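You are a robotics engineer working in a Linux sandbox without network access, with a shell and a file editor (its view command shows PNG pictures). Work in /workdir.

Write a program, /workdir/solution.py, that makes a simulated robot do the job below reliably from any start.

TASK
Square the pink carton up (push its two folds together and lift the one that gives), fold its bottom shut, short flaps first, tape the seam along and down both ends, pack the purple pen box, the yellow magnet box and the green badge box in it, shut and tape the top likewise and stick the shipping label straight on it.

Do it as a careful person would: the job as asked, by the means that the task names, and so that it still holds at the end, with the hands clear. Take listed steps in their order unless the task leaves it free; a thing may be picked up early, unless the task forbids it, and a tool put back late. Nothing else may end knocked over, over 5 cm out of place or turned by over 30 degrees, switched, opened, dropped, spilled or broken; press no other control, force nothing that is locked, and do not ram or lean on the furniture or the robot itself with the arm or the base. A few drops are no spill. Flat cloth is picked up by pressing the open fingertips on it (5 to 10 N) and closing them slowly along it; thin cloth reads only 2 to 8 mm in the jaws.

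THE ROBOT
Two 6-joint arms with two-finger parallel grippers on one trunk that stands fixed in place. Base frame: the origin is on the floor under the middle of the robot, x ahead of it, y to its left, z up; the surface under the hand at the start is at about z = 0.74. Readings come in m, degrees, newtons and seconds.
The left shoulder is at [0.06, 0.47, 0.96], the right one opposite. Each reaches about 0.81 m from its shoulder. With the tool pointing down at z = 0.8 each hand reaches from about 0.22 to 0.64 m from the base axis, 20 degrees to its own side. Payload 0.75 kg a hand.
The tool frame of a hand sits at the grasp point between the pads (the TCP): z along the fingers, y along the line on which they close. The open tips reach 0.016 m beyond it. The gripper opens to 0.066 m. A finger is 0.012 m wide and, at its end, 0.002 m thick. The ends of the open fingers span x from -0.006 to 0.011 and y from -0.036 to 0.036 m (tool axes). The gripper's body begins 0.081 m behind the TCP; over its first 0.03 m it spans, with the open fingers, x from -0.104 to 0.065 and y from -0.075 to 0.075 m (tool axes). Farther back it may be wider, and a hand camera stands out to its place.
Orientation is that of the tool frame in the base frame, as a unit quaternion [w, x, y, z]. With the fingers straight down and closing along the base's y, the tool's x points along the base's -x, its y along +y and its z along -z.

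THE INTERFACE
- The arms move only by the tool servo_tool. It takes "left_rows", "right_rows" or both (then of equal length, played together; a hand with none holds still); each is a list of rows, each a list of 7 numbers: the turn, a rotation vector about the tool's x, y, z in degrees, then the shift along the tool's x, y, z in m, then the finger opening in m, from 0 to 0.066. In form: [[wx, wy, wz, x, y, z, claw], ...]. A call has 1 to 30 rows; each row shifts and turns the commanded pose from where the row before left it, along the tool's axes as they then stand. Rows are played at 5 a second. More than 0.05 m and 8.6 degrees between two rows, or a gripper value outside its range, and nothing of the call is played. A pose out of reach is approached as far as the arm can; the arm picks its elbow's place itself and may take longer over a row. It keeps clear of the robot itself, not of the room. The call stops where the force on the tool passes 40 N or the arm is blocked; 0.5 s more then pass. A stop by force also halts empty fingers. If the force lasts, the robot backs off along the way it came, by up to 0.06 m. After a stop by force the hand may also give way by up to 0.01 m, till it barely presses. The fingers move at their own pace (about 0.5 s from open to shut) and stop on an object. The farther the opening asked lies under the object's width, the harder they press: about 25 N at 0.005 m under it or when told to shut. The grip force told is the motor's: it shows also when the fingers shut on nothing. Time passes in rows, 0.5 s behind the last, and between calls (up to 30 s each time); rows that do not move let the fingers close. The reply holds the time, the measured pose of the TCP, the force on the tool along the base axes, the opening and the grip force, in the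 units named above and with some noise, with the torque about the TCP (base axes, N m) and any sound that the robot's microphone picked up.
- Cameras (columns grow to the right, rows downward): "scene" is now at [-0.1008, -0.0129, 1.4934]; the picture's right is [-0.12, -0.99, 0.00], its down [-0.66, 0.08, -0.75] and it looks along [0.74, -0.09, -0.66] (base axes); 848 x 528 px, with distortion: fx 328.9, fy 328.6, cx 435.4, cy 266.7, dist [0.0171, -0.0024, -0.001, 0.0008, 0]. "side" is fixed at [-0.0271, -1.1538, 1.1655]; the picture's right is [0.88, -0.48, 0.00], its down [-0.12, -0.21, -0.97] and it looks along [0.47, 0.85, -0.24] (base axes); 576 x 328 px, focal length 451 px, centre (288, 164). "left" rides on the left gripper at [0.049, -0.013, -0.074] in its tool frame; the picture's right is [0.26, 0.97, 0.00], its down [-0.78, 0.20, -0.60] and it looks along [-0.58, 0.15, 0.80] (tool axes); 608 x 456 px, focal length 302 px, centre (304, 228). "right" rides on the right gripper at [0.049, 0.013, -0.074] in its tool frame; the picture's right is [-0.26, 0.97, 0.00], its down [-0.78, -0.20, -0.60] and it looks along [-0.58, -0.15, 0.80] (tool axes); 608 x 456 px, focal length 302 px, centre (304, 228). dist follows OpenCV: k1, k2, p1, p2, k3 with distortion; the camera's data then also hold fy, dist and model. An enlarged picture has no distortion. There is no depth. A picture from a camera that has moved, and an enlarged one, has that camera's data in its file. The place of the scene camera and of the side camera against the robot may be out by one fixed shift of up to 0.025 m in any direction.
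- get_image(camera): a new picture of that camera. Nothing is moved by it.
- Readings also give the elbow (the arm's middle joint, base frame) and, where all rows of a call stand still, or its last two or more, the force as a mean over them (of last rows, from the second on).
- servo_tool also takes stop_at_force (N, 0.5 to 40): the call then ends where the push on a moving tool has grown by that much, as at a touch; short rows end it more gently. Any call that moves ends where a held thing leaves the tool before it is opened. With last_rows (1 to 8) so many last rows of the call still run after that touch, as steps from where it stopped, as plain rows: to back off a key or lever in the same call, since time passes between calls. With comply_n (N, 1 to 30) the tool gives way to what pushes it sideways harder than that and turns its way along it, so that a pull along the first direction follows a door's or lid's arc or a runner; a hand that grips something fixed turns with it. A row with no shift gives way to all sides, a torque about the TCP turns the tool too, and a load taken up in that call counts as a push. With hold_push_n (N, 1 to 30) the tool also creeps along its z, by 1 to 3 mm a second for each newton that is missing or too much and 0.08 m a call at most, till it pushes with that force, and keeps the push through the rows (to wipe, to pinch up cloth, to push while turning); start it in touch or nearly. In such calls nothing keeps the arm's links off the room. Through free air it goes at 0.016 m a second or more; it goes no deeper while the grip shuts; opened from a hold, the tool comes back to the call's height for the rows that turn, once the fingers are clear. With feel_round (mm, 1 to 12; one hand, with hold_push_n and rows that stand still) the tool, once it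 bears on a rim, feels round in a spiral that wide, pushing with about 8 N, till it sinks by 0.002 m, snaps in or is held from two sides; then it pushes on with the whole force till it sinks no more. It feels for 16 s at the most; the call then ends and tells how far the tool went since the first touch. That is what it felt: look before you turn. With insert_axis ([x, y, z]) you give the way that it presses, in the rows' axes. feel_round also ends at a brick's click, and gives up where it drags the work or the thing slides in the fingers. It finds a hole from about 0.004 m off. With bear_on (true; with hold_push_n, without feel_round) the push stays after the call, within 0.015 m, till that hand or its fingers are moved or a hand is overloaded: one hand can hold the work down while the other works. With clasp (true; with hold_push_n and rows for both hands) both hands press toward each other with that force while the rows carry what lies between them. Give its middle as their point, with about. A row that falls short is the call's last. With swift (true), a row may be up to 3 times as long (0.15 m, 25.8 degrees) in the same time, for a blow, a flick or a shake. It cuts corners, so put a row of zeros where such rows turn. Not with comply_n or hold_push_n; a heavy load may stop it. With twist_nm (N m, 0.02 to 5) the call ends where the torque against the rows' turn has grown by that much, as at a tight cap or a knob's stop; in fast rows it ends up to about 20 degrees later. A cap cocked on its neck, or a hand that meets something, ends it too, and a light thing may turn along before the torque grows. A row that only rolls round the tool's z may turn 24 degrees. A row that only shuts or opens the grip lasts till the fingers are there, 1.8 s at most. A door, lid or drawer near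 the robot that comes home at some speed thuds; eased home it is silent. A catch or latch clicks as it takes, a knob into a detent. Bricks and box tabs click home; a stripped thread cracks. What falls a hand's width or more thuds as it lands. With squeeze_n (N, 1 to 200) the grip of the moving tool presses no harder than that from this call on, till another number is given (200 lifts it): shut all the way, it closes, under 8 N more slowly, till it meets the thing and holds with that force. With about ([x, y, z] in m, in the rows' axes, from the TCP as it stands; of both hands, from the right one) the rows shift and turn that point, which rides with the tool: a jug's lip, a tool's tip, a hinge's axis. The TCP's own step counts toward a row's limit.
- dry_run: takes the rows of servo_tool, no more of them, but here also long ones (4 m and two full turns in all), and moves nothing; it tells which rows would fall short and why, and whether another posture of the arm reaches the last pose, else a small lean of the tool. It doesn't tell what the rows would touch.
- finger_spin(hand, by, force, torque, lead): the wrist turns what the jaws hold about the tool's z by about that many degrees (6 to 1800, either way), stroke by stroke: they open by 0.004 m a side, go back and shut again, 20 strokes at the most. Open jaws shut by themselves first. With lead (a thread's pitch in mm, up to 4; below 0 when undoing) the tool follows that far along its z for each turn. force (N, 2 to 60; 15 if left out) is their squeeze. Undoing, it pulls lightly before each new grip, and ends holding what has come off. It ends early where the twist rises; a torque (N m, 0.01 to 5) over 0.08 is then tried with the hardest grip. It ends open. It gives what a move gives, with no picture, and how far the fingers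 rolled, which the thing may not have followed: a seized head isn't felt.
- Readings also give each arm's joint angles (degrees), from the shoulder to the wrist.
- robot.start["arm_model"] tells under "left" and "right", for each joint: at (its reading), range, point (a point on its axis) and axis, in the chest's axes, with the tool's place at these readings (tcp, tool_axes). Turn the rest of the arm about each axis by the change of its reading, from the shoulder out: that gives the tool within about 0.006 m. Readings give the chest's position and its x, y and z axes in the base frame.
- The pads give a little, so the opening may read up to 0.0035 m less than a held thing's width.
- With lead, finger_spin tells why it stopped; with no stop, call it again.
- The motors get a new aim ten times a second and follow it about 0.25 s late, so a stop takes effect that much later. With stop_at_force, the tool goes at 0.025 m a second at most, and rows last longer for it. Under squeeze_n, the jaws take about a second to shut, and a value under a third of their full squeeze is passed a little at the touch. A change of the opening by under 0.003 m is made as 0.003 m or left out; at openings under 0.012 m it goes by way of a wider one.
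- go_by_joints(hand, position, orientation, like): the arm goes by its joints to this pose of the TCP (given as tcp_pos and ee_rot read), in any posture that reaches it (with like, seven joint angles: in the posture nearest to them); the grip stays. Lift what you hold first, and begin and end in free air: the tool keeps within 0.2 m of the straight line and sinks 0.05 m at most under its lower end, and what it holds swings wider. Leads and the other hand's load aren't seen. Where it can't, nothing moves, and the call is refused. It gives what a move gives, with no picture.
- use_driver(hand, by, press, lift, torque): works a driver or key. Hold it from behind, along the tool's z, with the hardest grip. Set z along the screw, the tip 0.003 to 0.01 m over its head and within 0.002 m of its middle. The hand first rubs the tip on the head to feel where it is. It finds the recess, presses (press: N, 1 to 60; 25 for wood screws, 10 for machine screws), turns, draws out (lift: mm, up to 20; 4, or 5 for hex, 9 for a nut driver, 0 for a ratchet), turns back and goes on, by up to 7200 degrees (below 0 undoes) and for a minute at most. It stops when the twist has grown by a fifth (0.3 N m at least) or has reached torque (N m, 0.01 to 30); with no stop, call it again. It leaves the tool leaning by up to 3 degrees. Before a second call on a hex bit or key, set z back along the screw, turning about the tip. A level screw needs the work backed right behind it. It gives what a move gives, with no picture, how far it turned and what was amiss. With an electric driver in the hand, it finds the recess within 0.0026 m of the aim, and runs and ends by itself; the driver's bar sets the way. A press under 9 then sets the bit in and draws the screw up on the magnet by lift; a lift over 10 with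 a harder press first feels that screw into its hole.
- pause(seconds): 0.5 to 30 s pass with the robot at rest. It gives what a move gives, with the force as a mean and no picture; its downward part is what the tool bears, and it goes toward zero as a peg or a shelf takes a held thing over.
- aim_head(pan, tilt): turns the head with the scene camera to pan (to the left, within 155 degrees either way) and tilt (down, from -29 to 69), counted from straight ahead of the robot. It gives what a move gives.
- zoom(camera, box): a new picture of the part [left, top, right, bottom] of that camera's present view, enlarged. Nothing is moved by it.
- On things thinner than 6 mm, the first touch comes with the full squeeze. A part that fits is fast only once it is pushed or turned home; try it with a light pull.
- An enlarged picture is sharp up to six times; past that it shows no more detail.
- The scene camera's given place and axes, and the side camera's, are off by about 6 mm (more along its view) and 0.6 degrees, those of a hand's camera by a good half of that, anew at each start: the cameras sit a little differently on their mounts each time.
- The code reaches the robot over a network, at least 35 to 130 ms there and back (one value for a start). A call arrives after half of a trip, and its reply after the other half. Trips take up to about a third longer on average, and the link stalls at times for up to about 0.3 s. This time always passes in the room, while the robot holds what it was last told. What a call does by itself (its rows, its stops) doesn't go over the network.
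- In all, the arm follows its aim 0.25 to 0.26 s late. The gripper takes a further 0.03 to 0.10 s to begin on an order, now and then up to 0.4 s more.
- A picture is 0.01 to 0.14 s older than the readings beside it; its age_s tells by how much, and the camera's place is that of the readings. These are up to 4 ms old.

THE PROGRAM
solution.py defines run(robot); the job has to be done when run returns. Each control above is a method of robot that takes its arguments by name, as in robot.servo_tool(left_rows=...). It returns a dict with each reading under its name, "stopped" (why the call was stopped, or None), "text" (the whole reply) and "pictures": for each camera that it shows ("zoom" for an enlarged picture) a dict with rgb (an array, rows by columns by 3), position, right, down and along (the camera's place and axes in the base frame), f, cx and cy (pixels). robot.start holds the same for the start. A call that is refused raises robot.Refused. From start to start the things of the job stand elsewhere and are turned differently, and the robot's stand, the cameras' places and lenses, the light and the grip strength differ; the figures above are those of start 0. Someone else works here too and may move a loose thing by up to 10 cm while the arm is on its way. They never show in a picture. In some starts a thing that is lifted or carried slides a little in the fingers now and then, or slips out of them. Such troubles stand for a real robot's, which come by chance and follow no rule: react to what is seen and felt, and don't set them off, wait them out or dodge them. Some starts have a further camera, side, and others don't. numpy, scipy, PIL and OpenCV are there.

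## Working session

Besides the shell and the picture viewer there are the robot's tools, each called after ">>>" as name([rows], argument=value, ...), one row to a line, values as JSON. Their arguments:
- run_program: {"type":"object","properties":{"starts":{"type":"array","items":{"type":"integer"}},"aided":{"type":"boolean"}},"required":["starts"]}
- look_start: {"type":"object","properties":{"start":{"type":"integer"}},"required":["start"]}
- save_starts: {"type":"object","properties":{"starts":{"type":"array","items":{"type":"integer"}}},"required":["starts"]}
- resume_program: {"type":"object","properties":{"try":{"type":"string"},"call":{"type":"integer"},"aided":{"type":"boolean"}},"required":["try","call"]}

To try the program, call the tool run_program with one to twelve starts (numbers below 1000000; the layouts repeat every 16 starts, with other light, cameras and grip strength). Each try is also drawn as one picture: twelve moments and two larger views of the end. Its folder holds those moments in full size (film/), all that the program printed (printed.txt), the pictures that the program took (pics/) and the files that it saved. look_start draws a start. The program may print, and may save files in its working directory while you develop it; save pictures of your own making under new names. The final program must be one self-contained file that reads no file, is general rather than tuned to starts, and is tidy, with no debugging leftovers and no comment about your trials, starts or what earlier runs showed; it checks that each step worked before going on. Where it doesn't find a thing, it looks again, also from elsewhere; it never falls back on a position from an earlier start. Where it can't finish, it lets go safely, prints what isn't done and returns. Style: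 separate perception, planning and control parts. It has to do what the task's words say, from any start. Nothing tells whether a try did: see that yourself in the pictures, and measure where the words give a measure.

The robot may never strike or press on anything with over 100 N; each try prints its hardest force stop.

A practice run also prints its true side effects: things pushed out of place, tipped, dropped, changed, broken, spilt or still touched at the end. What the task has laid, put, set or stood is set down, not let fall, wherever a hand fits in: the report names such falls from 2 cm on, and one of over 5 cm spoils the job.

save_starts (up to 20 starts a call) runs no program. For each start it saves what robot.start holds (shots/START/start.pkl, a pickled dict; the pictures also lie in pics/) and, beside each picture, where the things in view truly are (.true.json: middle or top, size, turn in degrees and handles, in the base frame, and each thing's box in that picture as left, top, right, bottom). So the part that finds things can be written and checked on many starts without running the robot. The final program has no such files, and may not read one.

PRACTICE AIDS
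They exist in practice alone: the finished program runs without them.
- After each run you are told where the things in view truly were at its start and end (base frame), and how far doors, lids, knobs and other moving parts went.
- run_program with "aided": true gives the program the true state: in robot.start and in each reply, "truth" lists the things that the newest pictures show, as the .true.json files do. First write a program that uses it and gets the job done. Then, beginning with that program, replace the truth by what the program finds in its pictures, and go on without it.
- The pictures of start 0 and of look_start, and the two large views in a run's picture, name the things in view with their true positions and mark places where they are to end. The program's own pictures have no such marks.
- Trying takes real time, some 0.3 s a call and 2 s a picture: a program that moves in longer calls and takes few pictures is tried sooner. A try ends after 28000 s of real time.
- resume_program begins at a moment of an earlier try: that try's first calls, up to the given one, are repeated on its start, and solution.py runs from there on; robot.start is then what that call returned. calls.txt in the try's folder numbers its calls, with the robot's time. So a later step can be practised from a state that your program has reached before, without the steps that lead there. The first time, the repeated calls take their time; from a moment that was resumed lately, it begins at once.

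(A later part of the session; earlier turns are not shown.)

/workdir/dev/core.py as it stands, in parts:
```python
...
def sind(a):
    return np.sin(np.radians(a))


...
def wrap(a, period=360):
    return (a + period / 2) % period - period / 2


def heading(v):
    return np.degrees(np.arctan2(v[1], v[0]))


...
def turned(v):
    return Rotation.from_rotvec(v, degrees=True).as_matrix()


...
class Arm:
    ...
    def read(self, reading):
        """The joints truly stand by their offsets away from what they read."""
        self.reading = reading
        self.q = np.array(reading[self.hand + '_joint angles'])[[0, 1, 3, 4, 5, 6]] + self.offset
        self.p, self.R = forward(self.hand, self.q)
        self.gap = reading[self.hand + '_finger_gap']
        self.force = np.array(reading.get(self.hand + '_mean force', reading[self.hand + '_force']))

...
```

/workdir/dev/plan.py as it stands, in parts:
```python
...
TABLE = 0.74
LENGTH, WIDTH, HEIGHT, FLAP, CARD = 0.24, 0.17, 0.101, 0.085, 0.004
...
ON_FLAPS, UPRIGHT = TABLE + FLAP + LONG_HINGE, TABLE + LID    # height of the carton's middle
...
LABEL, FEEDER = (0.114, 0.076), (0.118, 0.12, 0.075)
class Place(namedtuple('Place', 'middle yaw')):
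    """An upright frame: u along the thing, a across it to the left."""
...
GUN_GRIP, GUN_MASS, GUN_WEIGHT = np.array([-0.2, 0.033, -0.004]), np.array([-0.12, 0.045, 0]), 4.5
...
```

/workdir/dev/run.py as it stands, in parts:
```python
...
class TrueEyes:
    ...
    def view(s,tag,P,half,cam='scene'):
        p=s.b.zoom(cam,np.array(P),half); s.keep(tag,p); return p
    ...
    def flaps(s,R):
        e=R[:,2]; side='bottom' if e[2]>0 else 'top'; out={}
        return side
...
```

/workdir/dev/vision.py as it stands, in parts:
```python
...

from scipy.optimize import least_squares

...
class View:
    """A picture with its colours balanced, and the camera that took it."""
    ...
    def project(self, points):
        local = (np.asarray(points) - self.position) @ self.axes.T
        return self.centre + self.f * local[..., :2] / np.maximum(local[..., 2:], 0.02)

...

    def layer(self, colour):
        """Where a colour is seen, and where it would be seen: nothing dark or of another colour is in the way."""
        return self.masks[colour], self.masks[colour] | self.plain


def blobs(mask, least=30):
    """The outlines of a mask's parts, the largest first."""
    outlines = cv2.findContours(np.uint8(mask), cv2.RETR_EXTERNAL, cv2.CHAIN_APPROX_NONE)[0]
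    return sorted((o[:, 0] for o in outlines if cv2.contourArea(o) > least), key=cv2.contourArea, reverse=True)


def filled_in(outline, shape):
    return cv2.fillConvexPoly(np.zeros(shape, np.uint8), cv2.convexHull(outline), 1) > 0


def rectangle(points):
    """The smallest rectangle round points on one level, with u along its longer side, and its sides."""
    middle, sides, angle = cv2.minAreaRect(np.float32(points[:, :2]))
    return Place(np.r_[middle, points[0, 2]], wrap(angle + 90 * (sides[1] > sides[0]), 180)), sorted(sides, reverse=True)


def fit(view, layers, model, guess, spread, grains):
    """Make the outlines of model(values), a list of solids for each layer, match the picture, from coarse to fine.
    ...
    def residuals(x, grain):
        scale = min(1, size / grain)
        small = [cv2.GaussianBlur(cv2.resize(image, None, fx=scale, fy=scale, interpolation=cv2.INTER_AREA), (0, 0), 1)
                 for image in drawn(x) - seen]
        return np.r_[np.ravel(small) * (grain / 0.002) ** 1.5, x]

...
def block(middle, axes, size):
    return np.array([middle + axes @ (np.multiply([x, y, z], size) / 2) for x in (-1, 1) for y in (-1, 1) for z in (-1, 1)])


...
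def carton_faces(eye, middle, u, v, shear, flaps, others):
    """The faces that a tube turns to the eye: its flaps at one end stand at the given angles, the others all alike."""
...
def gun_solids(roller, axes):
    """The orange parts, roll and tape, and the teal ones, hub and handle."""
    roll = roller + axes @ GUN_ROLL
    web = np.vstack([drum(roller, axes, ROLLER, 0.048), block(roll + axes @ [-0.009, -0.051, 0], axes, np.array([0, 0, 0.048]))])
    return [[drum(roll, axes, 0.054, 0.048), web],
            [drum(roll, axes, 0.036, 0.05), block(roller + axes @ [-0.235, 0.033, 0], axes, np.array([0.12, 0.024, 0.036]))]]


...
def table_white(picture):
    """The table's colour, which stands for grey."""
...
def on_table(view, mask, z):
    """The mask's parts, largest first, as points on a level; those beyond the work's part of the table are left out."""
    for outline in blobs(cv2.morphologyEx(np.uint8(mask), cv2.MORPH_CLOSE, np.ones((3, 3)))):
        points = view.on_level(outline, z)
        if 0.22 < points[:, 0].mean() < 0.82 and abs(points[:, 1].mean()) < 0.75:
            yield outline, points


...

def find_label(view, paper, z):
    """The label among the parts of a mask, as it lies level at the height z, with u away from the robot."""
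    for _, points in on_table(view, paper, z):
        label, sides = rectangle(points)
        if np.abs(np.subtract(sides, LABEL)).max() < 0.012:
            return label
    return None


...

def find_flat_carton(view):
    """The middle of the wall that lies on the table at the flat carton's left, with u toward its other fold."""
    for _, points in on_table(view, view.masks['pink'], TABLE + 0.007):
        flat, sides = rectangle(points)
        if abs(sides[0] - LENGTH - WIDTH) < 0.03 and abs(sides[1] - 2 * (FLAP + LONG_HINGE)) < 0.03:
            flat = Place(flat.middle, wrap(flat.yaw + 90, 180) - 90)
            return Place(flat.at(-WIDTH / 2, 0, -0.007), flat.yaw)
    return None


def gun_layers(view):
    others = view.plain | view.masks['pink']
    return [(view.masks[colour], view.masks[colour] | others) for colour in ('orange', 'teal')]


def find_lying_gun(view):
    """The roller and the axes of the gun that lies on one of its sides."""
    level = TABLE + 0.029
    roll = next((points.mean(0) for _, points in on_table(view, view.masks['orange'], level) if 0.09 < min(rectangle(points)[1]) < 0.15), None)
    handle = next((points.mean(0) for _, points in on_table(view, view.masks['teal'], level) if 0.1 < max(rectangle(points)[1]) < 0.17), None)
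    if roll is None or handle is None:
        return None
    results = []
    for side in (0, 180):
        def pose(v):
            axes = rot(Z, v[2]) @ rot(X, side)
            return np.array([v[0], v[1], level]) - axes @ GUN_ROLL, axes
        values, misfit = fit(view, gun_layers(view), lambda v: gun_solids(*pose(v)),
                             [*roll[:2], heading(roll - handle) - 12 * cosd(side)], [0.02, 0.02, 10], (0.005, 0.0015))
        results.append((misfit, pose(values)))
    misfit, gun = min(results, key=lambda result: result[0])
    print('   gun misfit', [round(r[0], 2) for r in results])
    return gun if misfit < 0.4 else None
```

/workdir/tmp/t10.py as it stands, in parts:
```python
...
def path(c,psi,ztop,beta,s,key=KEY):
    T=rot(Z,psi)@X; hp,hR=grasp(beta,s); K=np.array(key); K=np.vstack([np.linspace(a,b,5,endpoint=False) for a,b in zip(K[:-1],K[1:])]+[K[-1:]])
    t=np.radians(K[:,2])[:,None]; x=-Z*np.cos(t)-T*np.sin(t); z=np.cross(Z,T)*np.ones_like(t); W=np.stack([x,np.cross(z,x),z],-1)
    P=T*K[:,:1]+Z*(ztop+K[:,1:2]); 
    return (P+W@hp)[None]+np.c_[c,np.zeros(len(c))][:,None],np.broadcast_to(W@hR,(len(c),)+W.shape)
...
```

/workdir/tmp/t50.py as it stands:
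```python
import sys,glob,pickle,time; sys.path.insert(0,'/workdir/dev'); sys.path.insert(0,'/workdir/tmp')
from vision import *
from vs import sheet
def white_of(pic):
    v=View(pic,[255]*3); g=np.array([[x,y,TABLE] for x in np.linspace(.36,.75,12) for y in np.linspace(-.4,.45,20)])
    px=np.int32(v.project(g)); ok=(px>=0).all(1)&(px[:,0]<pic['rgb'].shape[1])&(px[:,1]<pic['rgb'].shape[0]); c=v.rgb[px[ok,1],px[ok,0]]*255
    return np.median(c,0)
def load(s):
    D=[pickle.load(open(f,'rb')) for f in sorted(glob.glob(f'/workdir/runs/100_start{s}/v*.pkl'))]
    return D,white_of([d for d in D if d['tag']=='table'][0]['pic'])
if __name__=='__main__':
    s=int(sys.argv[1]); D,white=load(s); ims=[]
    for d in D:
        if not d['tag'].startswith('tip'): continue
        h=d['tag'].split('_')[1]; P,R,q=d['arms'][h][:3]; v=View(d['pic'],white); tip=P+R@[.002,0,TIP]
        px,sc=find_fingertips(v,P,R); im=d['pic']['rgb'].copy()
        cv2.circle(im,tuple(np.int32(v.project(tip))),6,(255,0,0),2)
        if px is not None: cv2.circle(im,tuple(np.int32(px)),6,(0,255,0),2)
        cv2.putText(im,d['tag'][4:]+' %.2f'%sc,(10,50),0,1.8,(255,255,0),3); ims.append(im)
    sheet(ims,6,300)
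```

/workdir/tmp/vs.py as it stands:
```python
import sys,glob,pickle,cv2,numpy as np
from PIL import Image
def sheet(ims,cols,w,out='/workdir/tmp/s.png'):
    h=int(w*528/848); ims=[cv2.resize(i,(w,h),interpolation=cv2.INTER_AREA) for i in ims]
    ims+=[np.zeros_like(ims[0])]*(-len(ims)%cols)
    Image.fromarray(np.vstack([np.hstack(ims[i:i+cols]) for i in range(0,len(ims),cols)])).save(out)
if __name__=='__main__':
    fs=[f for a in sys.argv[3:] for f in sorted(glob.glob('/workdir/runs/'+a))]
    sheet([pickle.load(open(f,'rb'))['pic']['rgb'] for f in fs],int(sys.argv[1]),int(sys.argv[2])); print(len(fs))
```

View /workdir/tmp/s.png

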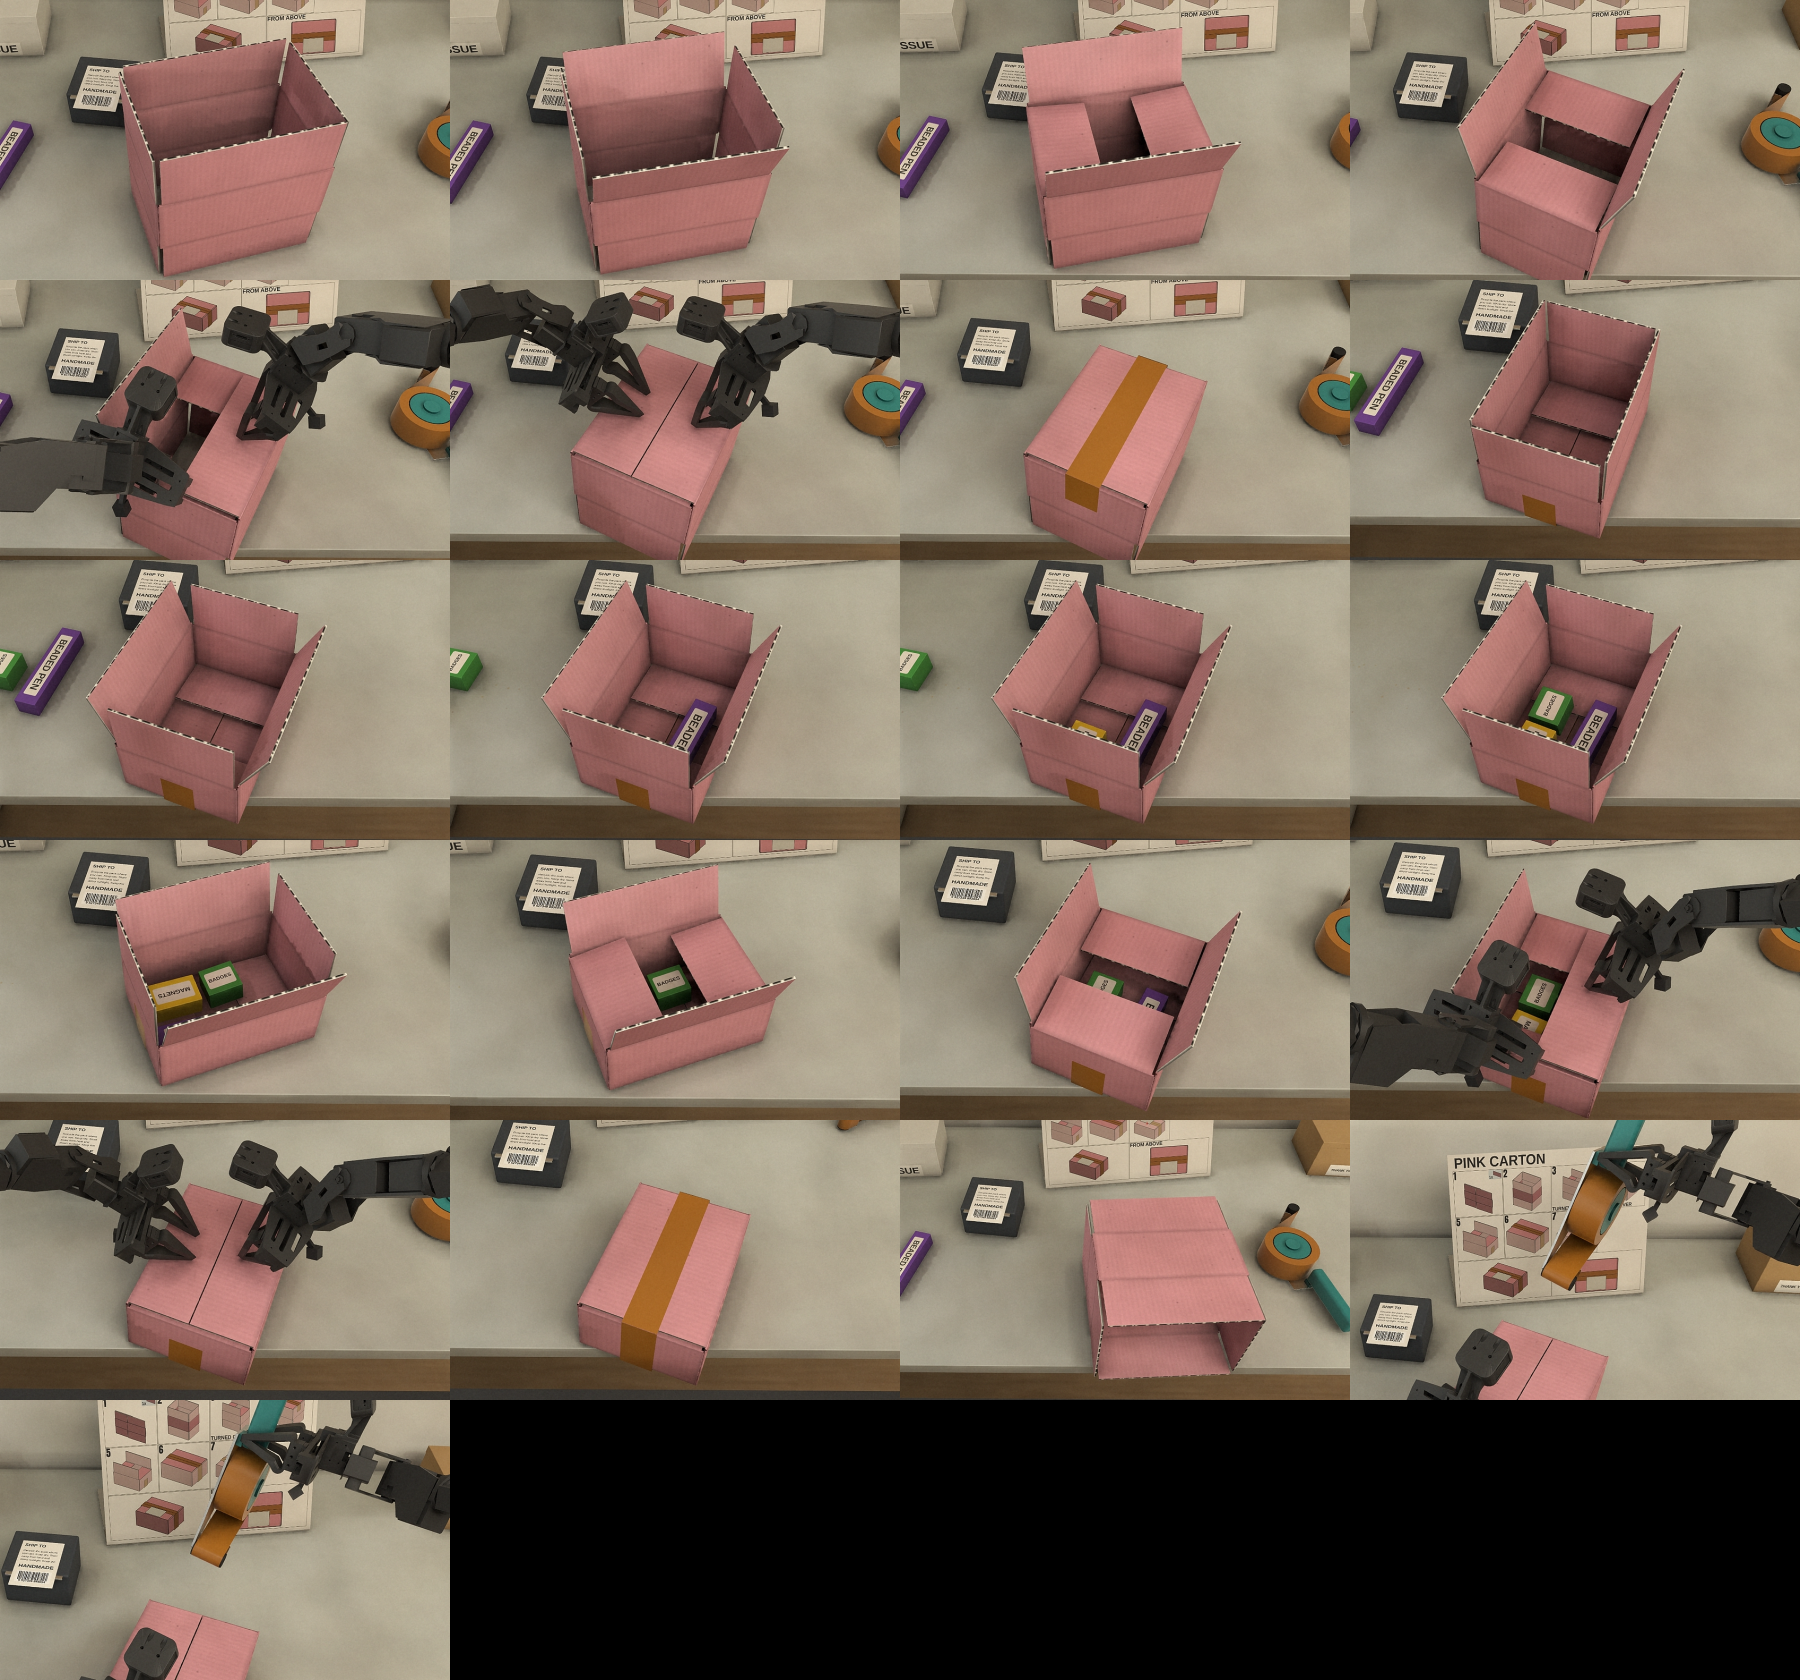

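```bash
cd /workdir; cat >> dev/vision.py <<'EOF'


def find_held_gun(view, roller, axes):
    """The gun near where it is thought to hang: it may have turned in the fingers, but hardly slid."""
    grip = roller + axes @ GUN_GRIP

    def pose(v):
        now = axes @ turned(v[3:])
        return grip + axes @ v[:3] - now @ GUN_GRIP, now
    values, misfit = fit(view, gun_layers(view), lambda v: gun_solids(*pose(v)), np.zeros(6), [0.0015, 0.0005, 0.001, 1, 6, 4], (0.012, 0.005, 0.002))
    print('   held', np.round(values[:3] * 1000), np.round(values[3:], 1), round(misfit, 2))
    return pose(values) if misfit < 0.5 else None


def pink_middle(view, z):
    return next((points.mean(0) for outline, points in on_table(view, view.masks['pink'], z) if max(rectangle(points)[1]) > 0.15), None)


def find_tube(view):
    """The carton that lies on a long wall, and how far it has opened."""
    middle, results = pink_middle(view, TABLE + 0.06), []
    if middle is None:
        return None

    def place(v):
        return Place(np.array([v[0], v[1], TABLE + CARD + WIDTH / 2 * sind(v[3])]), v[2])
    for shear in (15, 45, 85):
        values, misfit = fit(view, [view.layer('pink')], lambda v: [carton_faces(view.position, place(v).middle, place(v).u, Z, v[3], {}, 0)],
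                             [*middle[:2], -90, shear], [0.05, 0.05, 20, 30], (0.015, 0.006, 0.002))
        results.append((misfit, place(values), values[3]))
    misfit, tube, shear = min(results, key=lambda result: result[0])
    print('   tube', [round(r[0], 3) for r in results])
    return (tube, shear) if misfit < 0.12 else None


def find_carton(view, guess, flaps):
    """The carton that stands as high as guess, and the angles of its upper flaps, which are near the given ones."""
    height, results = guess.middle[2], []

    def faces(v):
        carton = Place(np.array([v[0], v[1], height]), v[2])
        return [carton_faces(view.position, carton.middle, carton.u, carton.a, v[3], dict(zip(flaps, v[4:])), 0 if height > UPRIGHT else 90)]

    def starts():
        yield *guess.middle[:2], guess.yaw
        middle = pink_middle(view, height)
        yield from ((*middle[:2], guess.yaw + turn) for turn in (0, 30, -30, 60, -60, 90) if middle is not None)
    for start in starts():
        spread = [0.03, 0.03, 15, 3 if height > UPRIGHT else 0.3] + [25 if angle < 60 else 5 for angle in flaps.values()]
        results.append(fit(view, [view.layer('pink')], faces, [*start, 90, *flaps.values()], spread, (0.012, 0.005, 0.002)))
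        if results[-1][1] < 0.04:
            break
    values, misfit = min(results, key=lambda result: result[1])
    print('   carton', [round(float(r[1]), 3) for r in results], 'shear %.1f' % values[3])
    return (Place(np.r_[values[:2], height], values[2]), dict(zip(flaps, values[4:]))) if misfit < 0.12 else None
EOF
cat > tmp/t58.py <<'EOF'
import sys,glob,pickle,time; sys.path.insert(0,'/workdir/dev')
from vision import *
from vs import sheet
import cart
np.set_printoptions(precision=1,suppress=True,linewidth=220)
r='/workdir/runs/'+sys.argv[1]
D=[pickle.load(open(f,'rb')) for f in sorted(glob.glob(r+'/v*.pkl'))]
flat=[d for d in D if d['tag']=='flat'][0]; white=table_white(flat['pic']); f=find_flat_carton(View(flat['pic'],white)); cam=np.r_[(np.array(flat['truth']['pink carton']['centre'])-f.middle)[:2],0,0,0,0]; print(cam*1000)
ims=[]; rng=np.random.default_rng(0)
for d in D:
    if d['tag'] not in('carton','tube'): continue
    v=View(d['pic'],white,cam); c,R,th=cart.pose(d['truth']); t=time.time(); im=d['pic']['rgb'].copy()
    if d['tag']=='tube':
        P,sh=find_tube(v); print('tube',(P.middle-c)*1000,P.yaw-heading(R[:,0]),sh,th); S=carton_faces(v.position,P.middle,P.u,Z,sh,{},0)
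    else:
        yaw=wrap(heading(R[:,0])+45,180)-45; P=Place(c,yaw); side='bottom' if R[2,2]>0 else 'top'; F={'left':-15,'right':-15,'near':0,'far':0}
        for n,x in d['truth'].items():
            if n.endswith(side+' flap'):
                e=np.array(x['pivot'])-c; F[('left' if e@P.a>0 else 'right') if abs(e@P.a)>abs(e@P.u) else 'far' if e@P.u>0 else 'near']=x['now']
        G={k:(90 if a>60 else -10) for k,a in F.items()}
        res=find_carton(v,Place(np.r_[c[:2]+rng.normal(0,.012,2),ON_FLAPS if c[2]>.83 else UPRIGHT],yaw+rng.normal(0,5)),G)
        if res is None: print('NONE'); continue
        Q,A=res; print('      ',(Q.middle-c)*1000,'yaw %.1f'%(Q.yaw-yaw),'th %.0f'%th,np.array(list(A.values())),np.array(list(F.values())),'%.1fs'%(time.time()-t))
        S=carton_faces(v.position,Q.middle,Q.u,Q.a,90,A,0 if c[2]>.83 else 90)
    for s in S: cv2.polylines(im,[np.int32(v.project(s))],True,(0,255,0),1)
    ims.append(im)
sheet(ims,4,450)
EOF
cd tmp; python3 t58.py 089_start2 | paste - - | cut -c1-200
```

```text
[  5.3 -12.7   0.    0.    0.    0. ]	   tube [np.float32(0.024), np.float32(0.035), np.float32(0.063)]
tube [-0.4  0.4  0.5] -0.8997398216855714 91.03498369146887 90.0	   carton [0.082, 0.086, 0.081, 0.199, 0.214, 0.2, 0.195] shear 91.6
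       [ 2.2 -1.1  0.2] yaw 0.1 th 92 [ 3.   1.2 -1.4  1.1] [-15.   1.  -1.  -0.] 2.2s	   carton [0.077, 0.078, 0.077, 0.077, 0.183, 0.177, 0.203] shear 91.6
       [ 1.9 -1.   0.2] yaw 0.2 th 92 [-16.3 -19.9  13.2   0.6] [-15.  -17.5  -1.   -0. ] 2.1s	   carton [0.076, 0.076, 0.071, 0.089, 0.22, 0.21, 0.211] shear 88.9
       [ 1.5 -0.4  0.5] yaw 0.1 th 90 [-16.3 -19.7  35.5  96. ] [-15.  -17.5   0.   96.1] 2.0s	   carton [0.085, 0.118, 0.218, 0.117, 0.212, 0.119, 0.217] shear 85.3
       [-0.6  1.7  0.2] yaw -0.4 th 88 [-12.3 -18.9  85.6  93.8] [-15.  -17.6  94.3  95.8] 1.9s	   carton [0.108, 0.113, 0.254, 0.114, 0.283, 0.195, 0.251] shear 84.7
       [-0.6  4.1  0.2] yaw -0.6 th 90 [-10.8  94.1  81.7  92.7] [-14.9  90.6 126.8  95.6] 1.5s	   carton [0.051, 0.05, 0.04] shear 89.9
       [ 1.6 -0.4  0.2] yaw 0.4 th 90 [101.9  33.1  77.8  94.2] [90.6 90.6 96.  95.7] 0.5s	   carton [0.084, 0.061, 0.06, 0.06, 0.367, 0.057, 0.257] shear 86.4
       [0.1 1.  0.4] yaw -0.0 th 90 [96.4 88.2 89.4 51.5] [90.7 90.7 98.  98.2] 1.3s	   carton [0.04, 0.037] shear 89.8
       [ 2.3 -0.2  1.9] yaw -0.1 th 90 [ 2.8 -2.6  5.4  3.6] [ 0.7 -0.7  0.   0. ] 0.4s	   carton [0.025] shear 89.7
       [ 2.2 -0.6  1.9] yaw -0.5 th 90 [-15.9 -26.3  -1.4   3.4] [-18.6 -25.1   0.    0. ] 0.2s	   carton [0.045, 0.044, 0.073, 0.044, 0.149, 0.064, 0.146] shear 89.7
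       [ 1.7 -1.   1.9] yaw -0.5 th 90 [-16.4 -26.2  -0.3   3.1] [-18.6 -25.1   0.    0. ] 1.6s	   carton [0.067, 0.048, 0.078, 0.048, 0.145, 0.222, 0.149] shear 89.6
       [ 1.9 -0.7  1.9] yaw -0.6 th 90 [-16.  -26.2 -26.4   3.2] [-18.6 -25.1   0.    0. ] 1.6s	   carton [0.065, 0.065, 0.097, 0.064, 0.173, 0.066, 0.157] shear 89.7
       [ 2.  -0.8  1.9] yaw -0.5 th 90 [-16.2 -26.3  -2.1   3.4] [-18.6 -25.1   0.    0. ] 2.2s	   carton [0.106, 0.111, 0.255, 0.199, 0.184, 0.179, 0.165] shear 90.0
       [ 1.7 -1.9  1.6] yaw -0.0 th 90 [-11.2   6.2 -10.    2.7] [-15.  -19.    0.    1.2] 2.1s	   carton [0.078, 0.078, 0.078, 0.078, 0.179, 0.194, 0.175] shear 89.7
       [ 1.  -1.3  1.6] yaw 0.3 th 90 [-11.5 -21.6  -8.7  97. ] [-15.  -19.    0.   95.8] 1.8s	   carton [0.048, 0.052, 0.048, 0.108, 0.196, 0.288, 0.186] shear 89.9
       [-1.   0.5  1.5] yaw -0.5 th 90 [-11.8 -20.3  19.   95.2] [-15.  -19.9   0.   95.6] 1.9s	   carton [0.066, 0.065, 0.365, 0.066, 0.301, 0.177, 0.282] shear 90.2
       [0.1 1.  1.2] yaw 0.0 th 90 [-11.8  93.   90.   93. ] [-14.   90.6 125.5  95.1] 1.4s	   carton [0.02] shear 90.2
       [-0.2  0.5  1.2] yaw 0.2 th 90 [94.8 91.7 90.  92.8] [90.3 90.3 90.  95.1] 0.2s	   carton [0.035] shear 90.0
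       [0.1 0.5 1.5] yaw -0.2 th 90 [ 16.4  93.3 -28.2  93.9] [-15.   90.5   0.   95.1] 0.2s	
```

```bash
cd /workdir; python3 - <<'EOF'
s=open('dev/vision.py').read()
old=s[s.index("    def layer(self, colour):"):s.index("def blobs")]
s=s.replace(old,'''    def layer(self, colour, behind=False):
        """Where a colour is seen, and where it would be: the plain background, or that behind, shows round it."""
        mask = self.masks[colour]
        enclosed = binary_fill_holes(cv2.morphologyEx(np.uint8(mask), cv2.MORPH_CLOSE, np.ones((9, 9))))
        return mask, mask | (self.plain | behind) & ~enclosed


''')
s=s.replace("from scipy.optimize","from scipy.ndimage import binary_fill_holes\nfrom scipy.optimize")
s=s.replace("np.ravel(small) * (grain / 0.002) ** 1.5, x]","np.ravel(small) * 0.25 * (grain / 0.002) ** 1.2, x]")
old=s[s.index("def gun_layers"):s.index("def find_lying_gun")]
s=s.replace(old,'''def gun_layers(view):
    return [view.layer(colour, view.masks['pink']) for colour in ('orange', 'teal')]


''')
s=s.replace("[25 if angle < 60 else 5 for","[12 if angle < 60 else 4 for")
open('dev/vision.py','w').write(s)
EOF
cd tmp; sed -i 's/else -10) for k,a/else -18 if a<-8 else 0) for k,a/' t58.py; python3 t58.py 089_start2 | paste - - | cut -c1-200
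```

```text
[  5.3 -12.7   0.    0.    0.    0. ]	   tube [np.float32(0.012), np.float32(0.024), np.float32(0.053)]
tube [-0.6  0.4  0.5] -0.8515337179276372 91.13195468646694 90.0	   carton [0.061, 0.06, 0.061, 0.065, 0.201, 0.165, 0.195] shear 91.4
       [ 1.9 -1.2  0.2] yaw 0.3 th 92 [ 2.7  1.1 -0.2  1.6] [-15.   1.  -1.  -0.] 1.9s	   carton [0.057, 0.057, 0.058, 0.059, 0.22, 0.166, 0.167] shear 91.6
       [ 2.3 -1.7  0.2] yaw 0.4 th 92 [-16.3 -19.9  -1.4   1. ] [-15.  -17.5  -1.   -0. ] 1.5s	   carton [0.064, 0.066, 0.065, 0.064, 0.061, 0.21, 0.334] shear 88.8
       [ 1.5 -0.1  0.5] yaw 0.1 th 90 [-16.9 -19.7   9.9  90.1] [-15.  -17.5   0.   96.1] 1.7s	   carton [0.083, 0.116, 0.084, 0.115, 0.233, 0.255, 0.222] shear 87.0
       [-0.9  0.5  0.2] yaw -0.5 th 88 [-13.  -18.2  89.2  90.2] [-15.  -17.6  94.3  95.8] 1.6s	   carton [0.11, 0.112, 0.281, 0.111, 0.309, 0.2, 0.253] shear 88.7
       [2.1 2.4 0.2] yaw -0.4 th 90 [-10.9  90.1  90.   90.5] [-14.9  90.6 126.8  95.6] 1.6s	   carton [0.054, 0.051, 0.045, 0.044, 0.229, 0.247, 0.221] shear 89.5
       [ 0.9 -0.3  0.2] yaw 0.7 th 90 [91.8 90.5 89.8 90. ] [90.6 90.6 96.  95.7] 1.3s	   carton [0.086, 0.061, 0.061, 0.06, 0.063, 0.064, 0.379] shear 89.0
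       [0.7 0.1 0.4] yaw 0.3 th 90 [92.1 90.7 89.9 90. ] [90.7 90.7 98.  98.2] 1.5s	   carton [0.011] shear 90.0
       [ 2.3 -0.4  1.9] yaw -0.0 th 90 [ 2.6 -0.4  3.3  3.5] [ 0.7 -0.7  0.   0. ] 0.1s	   carton [0.014] shear 90.0
       [ 1.9 -1.2  1.9] yaw -0.5 th 90 [-16.6 -25.8   0.9   3.2] [-18.6 -25.1   0.    0. ] 0.2s	   carton [0.015] shear 90.0
       [ 1.8 -1.3  1.9] yaw -0.5 th 90 [-16.7 -25.8   0.8   3.3] [-18.6 -25.1   0.    0. ] 0.2s	   carton [0.015] shear 90.0
       [ 1.8 -1.2  1.9] yaw -0.5 th 90 [-16.6 -25.7   0.7   3.2] [-18.6 -25.1   0.    0. ] 0.2s	   carton [0.016] shear 90.0
       [ 1.7 -1.4  1.9] yaw -0.5 th 90 [-16.7 -25.6   0.6   3.2] [-18.6 -25.1   0.    0. ] 0.2s	   carton [0.042, 0.043, 0.181, 0.041, 0.132, 0.15, 0.149] shear 90.0
       [ 2.5 -2.   1.6] yaw -0.2 th 90 [-11.  -21.2  -0.2   2.8] [-15.  -19.    0.    1.2] 1.8s	   carton [0.053, 0.053, 0.053, 0.052, 0.242, 0.17, 0.238] shear 90.0
       [ 1.5 -1.5  1.6] yaw -0.0 th 90 [-11.3 -21.2   6.5  90.2] [-15.  -19.    0.   95.8] 1.7s	   carton [0.036] shear 90.0
       [-1.   0.2  1.5] yaw -0.4 th 90 [-12.2 -19.9   0.8  90.1] [-15.  -19.9   0.   95.6] 0.1s	   carton [0.066, 0.066, 0.354, 0.065, 0.316, 0.178, 0.301] shear 90.0
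       [0.  1.  1.2] yaw -0.0 th 90 [-12.1  91.1  90.   90.1] [-14.   90.6 125.5  95.1] 1.4s	   carton [0.021] shear 90.0
       [-0.2  0.7  1.2] yaw 0.3 th 90 [90.8 90.5 90.  90. ] [90.3 90.3 90.  95.1] 0.2s	   carton [0.047, 0.05, 0.038] shear 90.0
       [-0.6  0.2  1.5] yaw 0.2 th 90 [ 15.2  91.  -13.2  90.1] [-15.   90.5   0.   95.1] 0.8s	
```

View /workdir/tmp/s.png

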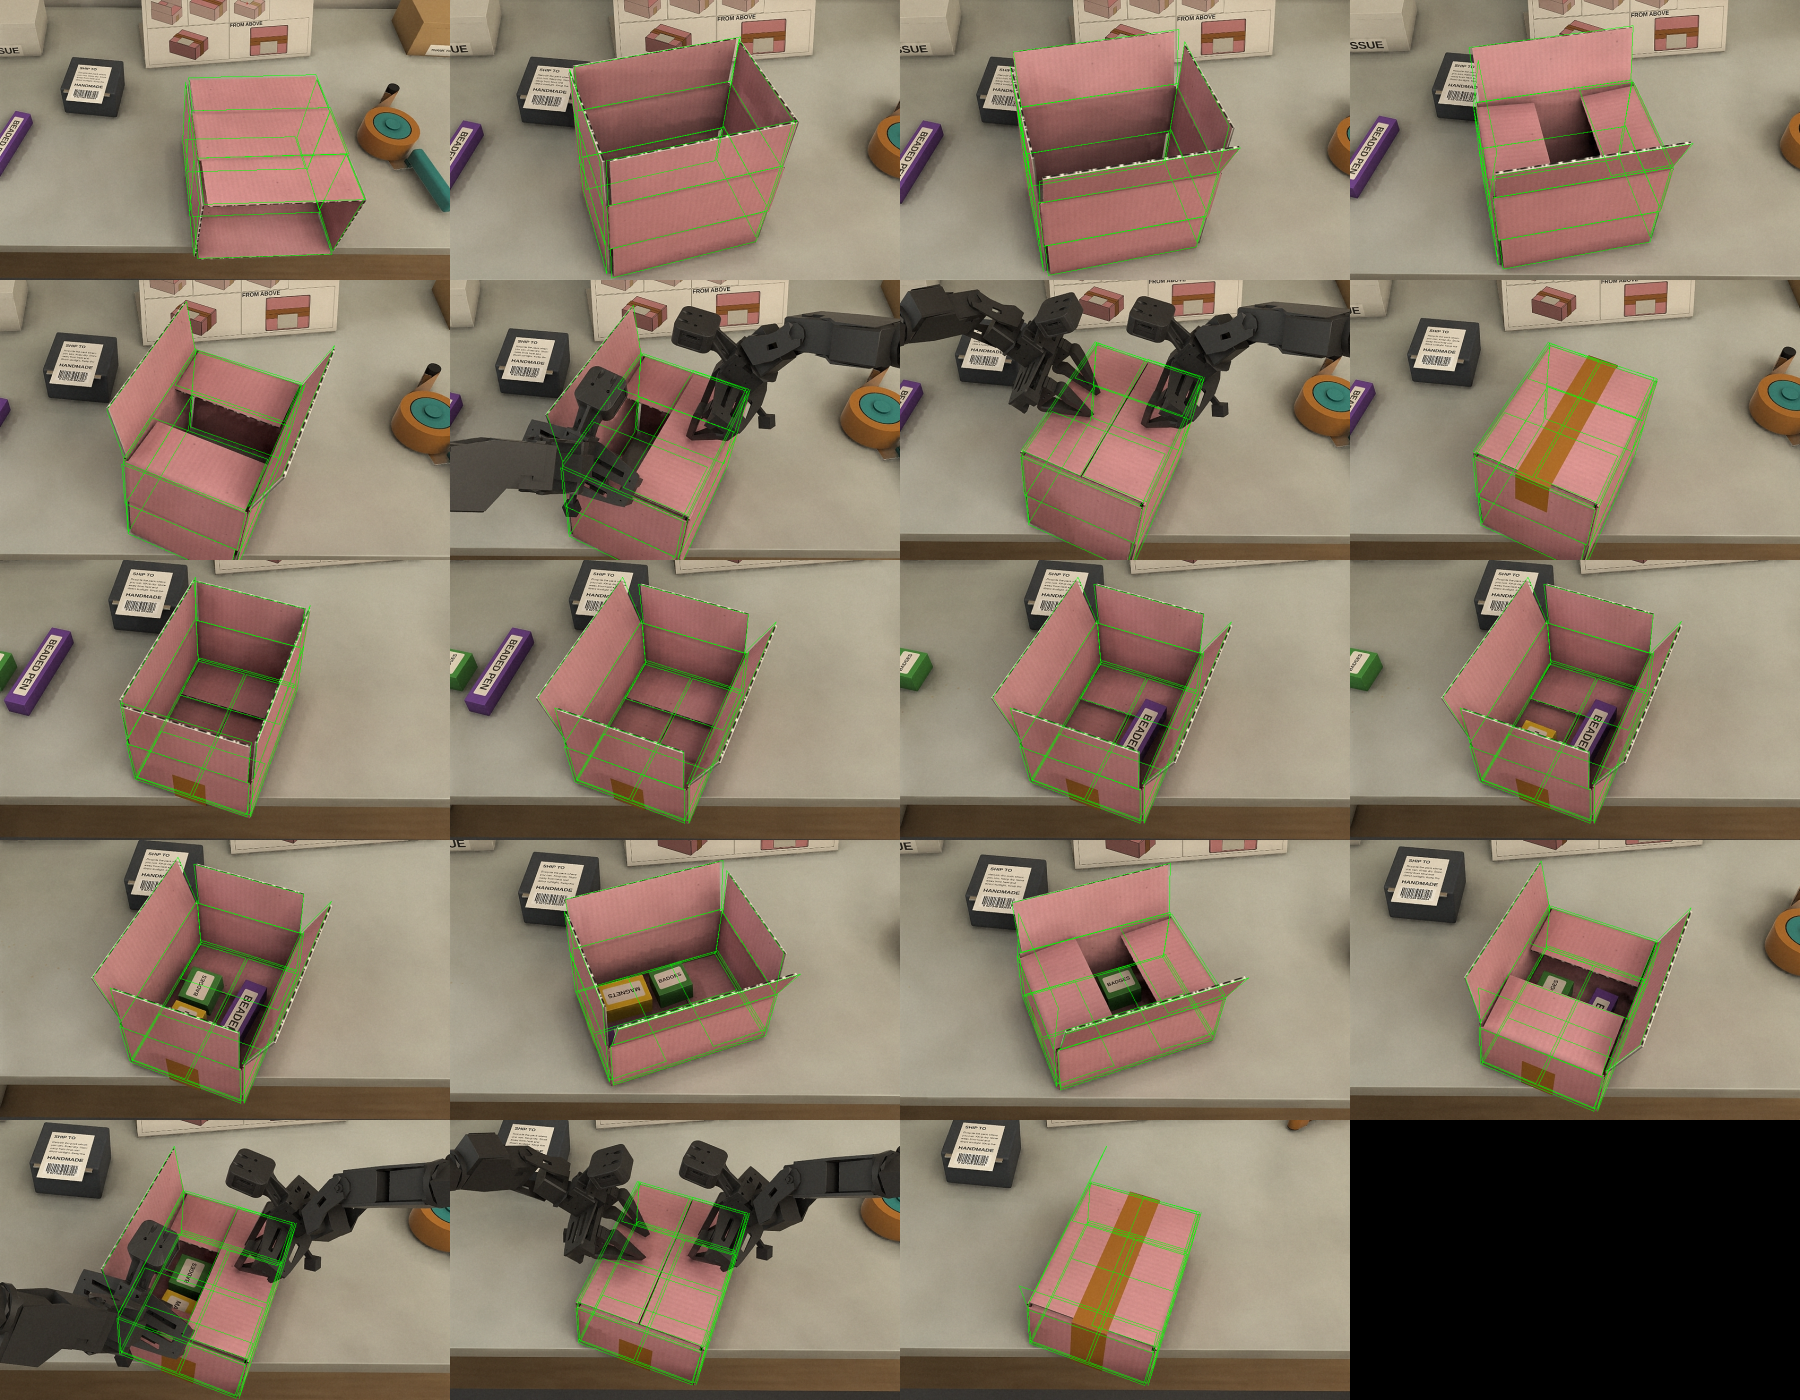

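```bash
cd /workdir; python3 - <<'EOF'
s=open('dev/vision.py').read()
s=s.replace('''        mask = self.masks[colour]
        enclosed''','''        _, parts, statistics, _ = cv2.connectedComponentsWithStats(np.uint8(self.masks[colour]))
        areas = np.r_[0, statistics[1:, cv2.CC_STAT_AREA]]
        mask = (areas > areas.max() / 12)[parts]
        enclosed''')
open('dev/vision.py','w').write(s)
EOF
cd tmp; python3 t58.py 089_start2 | grep carton | tr '\n' ' '; cat > t59.py <<'EOF'
from t50 import *
np.set_printoptions(precision=3,suppress=True,linewidth=220)
ims=[]
for s in (20,23,26,28):
    D,_=load(s); T={d['tag']:d for d in D}; white,cam,off=pickle.load(open(f'/workdir/runs/100_start{s}/cal.pkl','rb'))
    view=View(T['boxes']['pic'],white,cam); im=T['boxes']['pic']['rgb'].copy(); t=[t for n,t in T['boxes']['truth'].items() if 'shipping' in n][0]; print(t['size'])
    for outline,_ in on_table(view, cv2.morphologyEx(np.uint8((view.value < 0.62) & ~view.coloured), cv2.MORPH_OPEN, np.ones((5, 5))), TABLE + FEEDER[2]):
        paper = cv2.morphologyEx(np.uint8(filled_in(outline, view.value.shape) & (view.value > 0.7)), cv2.MORPH_OPEN, np.ones((3, 3)))
        im[paper>0]=(255,255,0)
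        for _,p in on_table(view,paper,.815): print(s,rectangle(p))
    cv2.polylines(im,[np.int32(view.project(block(np.array(t['centre']),rot(Z,t['yaw']),[.076,.114,0])[[0,2,6,4]]))],True,(255,0,0),1)
    ims.append(im)
sheet(ims,2,800)
EOF
python3 t59.py | head -30
```

```text
   carton [0.01] shear 91.6    carton [0.023] shear 91.4    carton [0.031] shear 89.4    carton [0.044, 0.077, 0.043, 0.076, 0.196, 0.218, 0.186] shear 86.6    carton [0.058, 0.06, 0.24, 0.059, 0.269, 0.147, 0.229] shear 88.7    carton [0.044, 0.043, 0.045, 0.044, 0.214, 0.244, 0.214] shear 89.9    carton [0.061, 0.061, 0.061, 0.06, 0.061, 0.064, 0.379] shear 89.0    carton [0.01] shear 90.0    carton [0.013] shear 90.0    carton [0.014] shear 90.0    carton [0.014] shear 90.0    carton [0.015] shear 90.0    carton [0.019] shear 90.0    carton [0.024] shear 90.0    carton [0.024] shear 90.0    carton [0.064, 0.064, 0.064, 0.063, 0.289, 0.176, 0.27] shear 90.0    carton [0.022] shear 90.0    carton [0.047, 0.05, 0.038] shear 90.0 [0.076, 0.114, 0.0]
20 (Place(middle=array([0.602, 0.097, 0.815]), yaw=-1.4047927856445312), [0.11567976325750351, 0.09878764301538467])
[0.076, 0.114, 0.0]
23 (Place(middle=array([0.634, 0.132, 0.815]), yaw=10.791545867919922), [0.11688442528247833, 0.09895138442516327])
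23 (Place(middle=array([0.669, 0.201, 0.815]), yaw=6.3432393074035645), [0.017497139051556587, 0.0026794171426445246])
[0.076, 0.114, 0.0]
26 (Place(middle=array([0.607, 0.157, 0.815]), yaw=-43.177818298339844), [0.13332319259643555, 0.06742092221975327])
26 (Place(middle=array([0.336, 0.112, 0.815]), yaw=85.56150817871094), [0.011738961562514305, 0.002918437123298645])
26 (Place(middle=array([0.354, 0.102, 0.815]), yaw=-0.5232315063476562), [0.013549874536693096, 0.0015634031733497977])
[0.076, 0.114, 0.0]
28 (Place(middle=array([0.668, 0.157, 0.815]), yaw=-89.122976064682), [0.10118144750595093, 0.06231091544032097])
```

View /workdir/tmp/s.png

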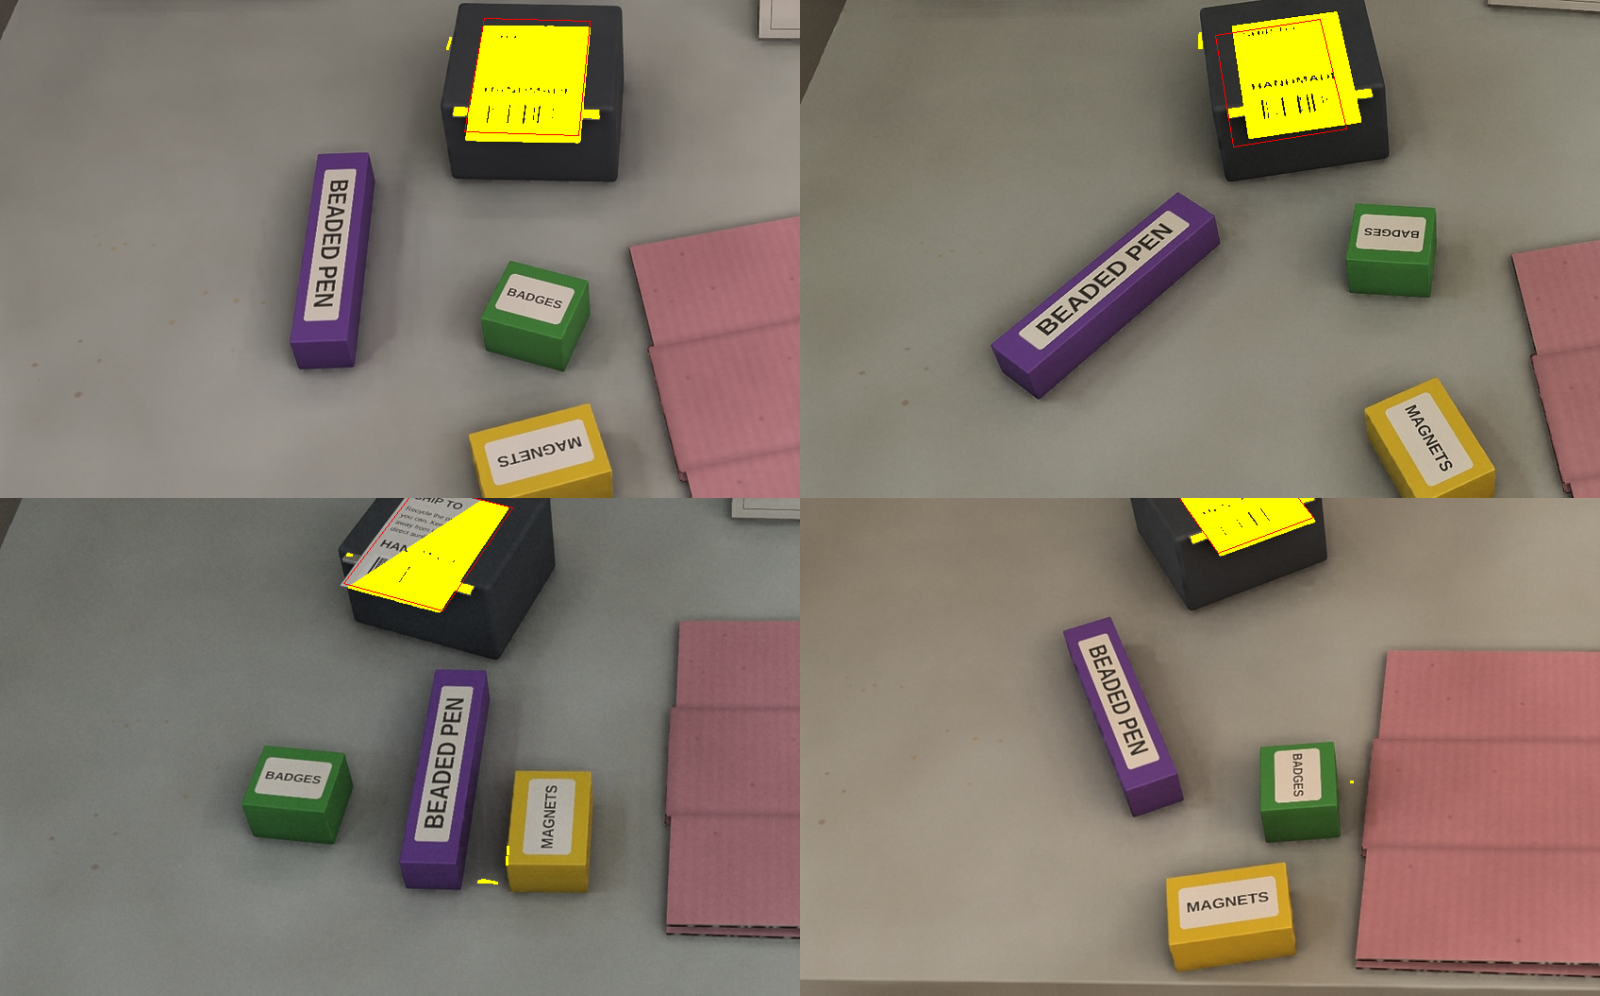

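```bash
cd /workdir; python3 - <<'EOF'
s=open('dev/vision.py').read()
old=s[s.index("def find_label(view"):s.index("def find_flat_carton")]
s=s.replace(old,'''def find_label(view, ground, z):
    """The bright label that lies level at the height z, within the outline of a mask."""
    for outline, points in on_table(view, ground, z):
        within = filled_in(outline, view.value.shape)
        paper = cv2.morphologyEx(np.uint8(within & view.plain & (view.value > 0.8)), cv2.MORPH_CLOSE, np.ones((5, 5)))
        for inner, points in on_table(view, cv2.morphologyEx(paper, cv2.MORPH_OPEN, np.ones((7, 7))), z):
            first, sides = rectangle(points)
            if abs(sides[0] - LABEL[0]) < 0.025 and abs(sides[1] - LABEL[1]) < 0.03:
                (x, y, yaw), misfit = fit(view, [(cv2.fillPoly(np.zeros_like(paper), [inner], 1), within)],
                                          lambda v: [[block([v[0], v[1], z], rot(Z, v[2]), [*LABEL, 0])]],
                                          [*first.middle[:2], first.yaw], [0.02, 0.02, 20], (0.003, 0.001))
                if misfit < 0.15:
                    return Place(np.array([x, y, z]), wrap(yaw, 180))
    return None


def find_fed_label(view):
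    feeder = cv2.morphologyEx(np.uint8((view.value < 0.62) & ~view.coloured), cv2.MORPH_OPEN, np.ones((3, 3)))
    return find_label(view, feeder, TABLE + FEEDER[2])


''')
open('dev/vision.py','w').write(s)
EOF
cd tmp; python3 t54.py | sed 's/np.float..//g; s/array//g' | grep  "label"; cat > t60.py <<'EOF'
import sys,glob,pickle,time; sys.path.insert(0,'/workdir/dev')
from vision import *
from vs import sheet
D=[pickle.load(open(f,'rb')) for f in sorted(glob.glob('/workdir/runs/089_start2/v*.pkl'))]
flat=[d for d in D if d['tag']=='flat'][0]; white=table_white(flat['pic']); C=[d for d in D if d['tag']=='carton']; ims=[]
for k in (3,4,6,15):
    v=View(C[k]['pic'],white); m,kn=v.layer('pink'); im=C[k]['pic']['rgb'].copy(); im[m]=(255,0,255); im[~kn]=(0,0,255); ims.append(im)
sheet(ims,2,700)
EOF
python3 t60.py
```

```text
   label (([-6.3,  0.2,  0. ]), (0.6))
   label (([-6.6, -0. ,  0. ]), (0.5))
   label (([  8.4, -10. ,   0. ]), (-1.1))
   label (([  7.9, -10.4,   0. ]), (-1.0))
   label (([0. , 3.8, 0. ]), (0.7))
   label (([-1.1,  2.5,  0. ]), (-0.2))
   label (([-2.7, -1.1,  0. ]), (0.1))
   label (([-10.7, -27.6,   0. ]), (87.5))
```

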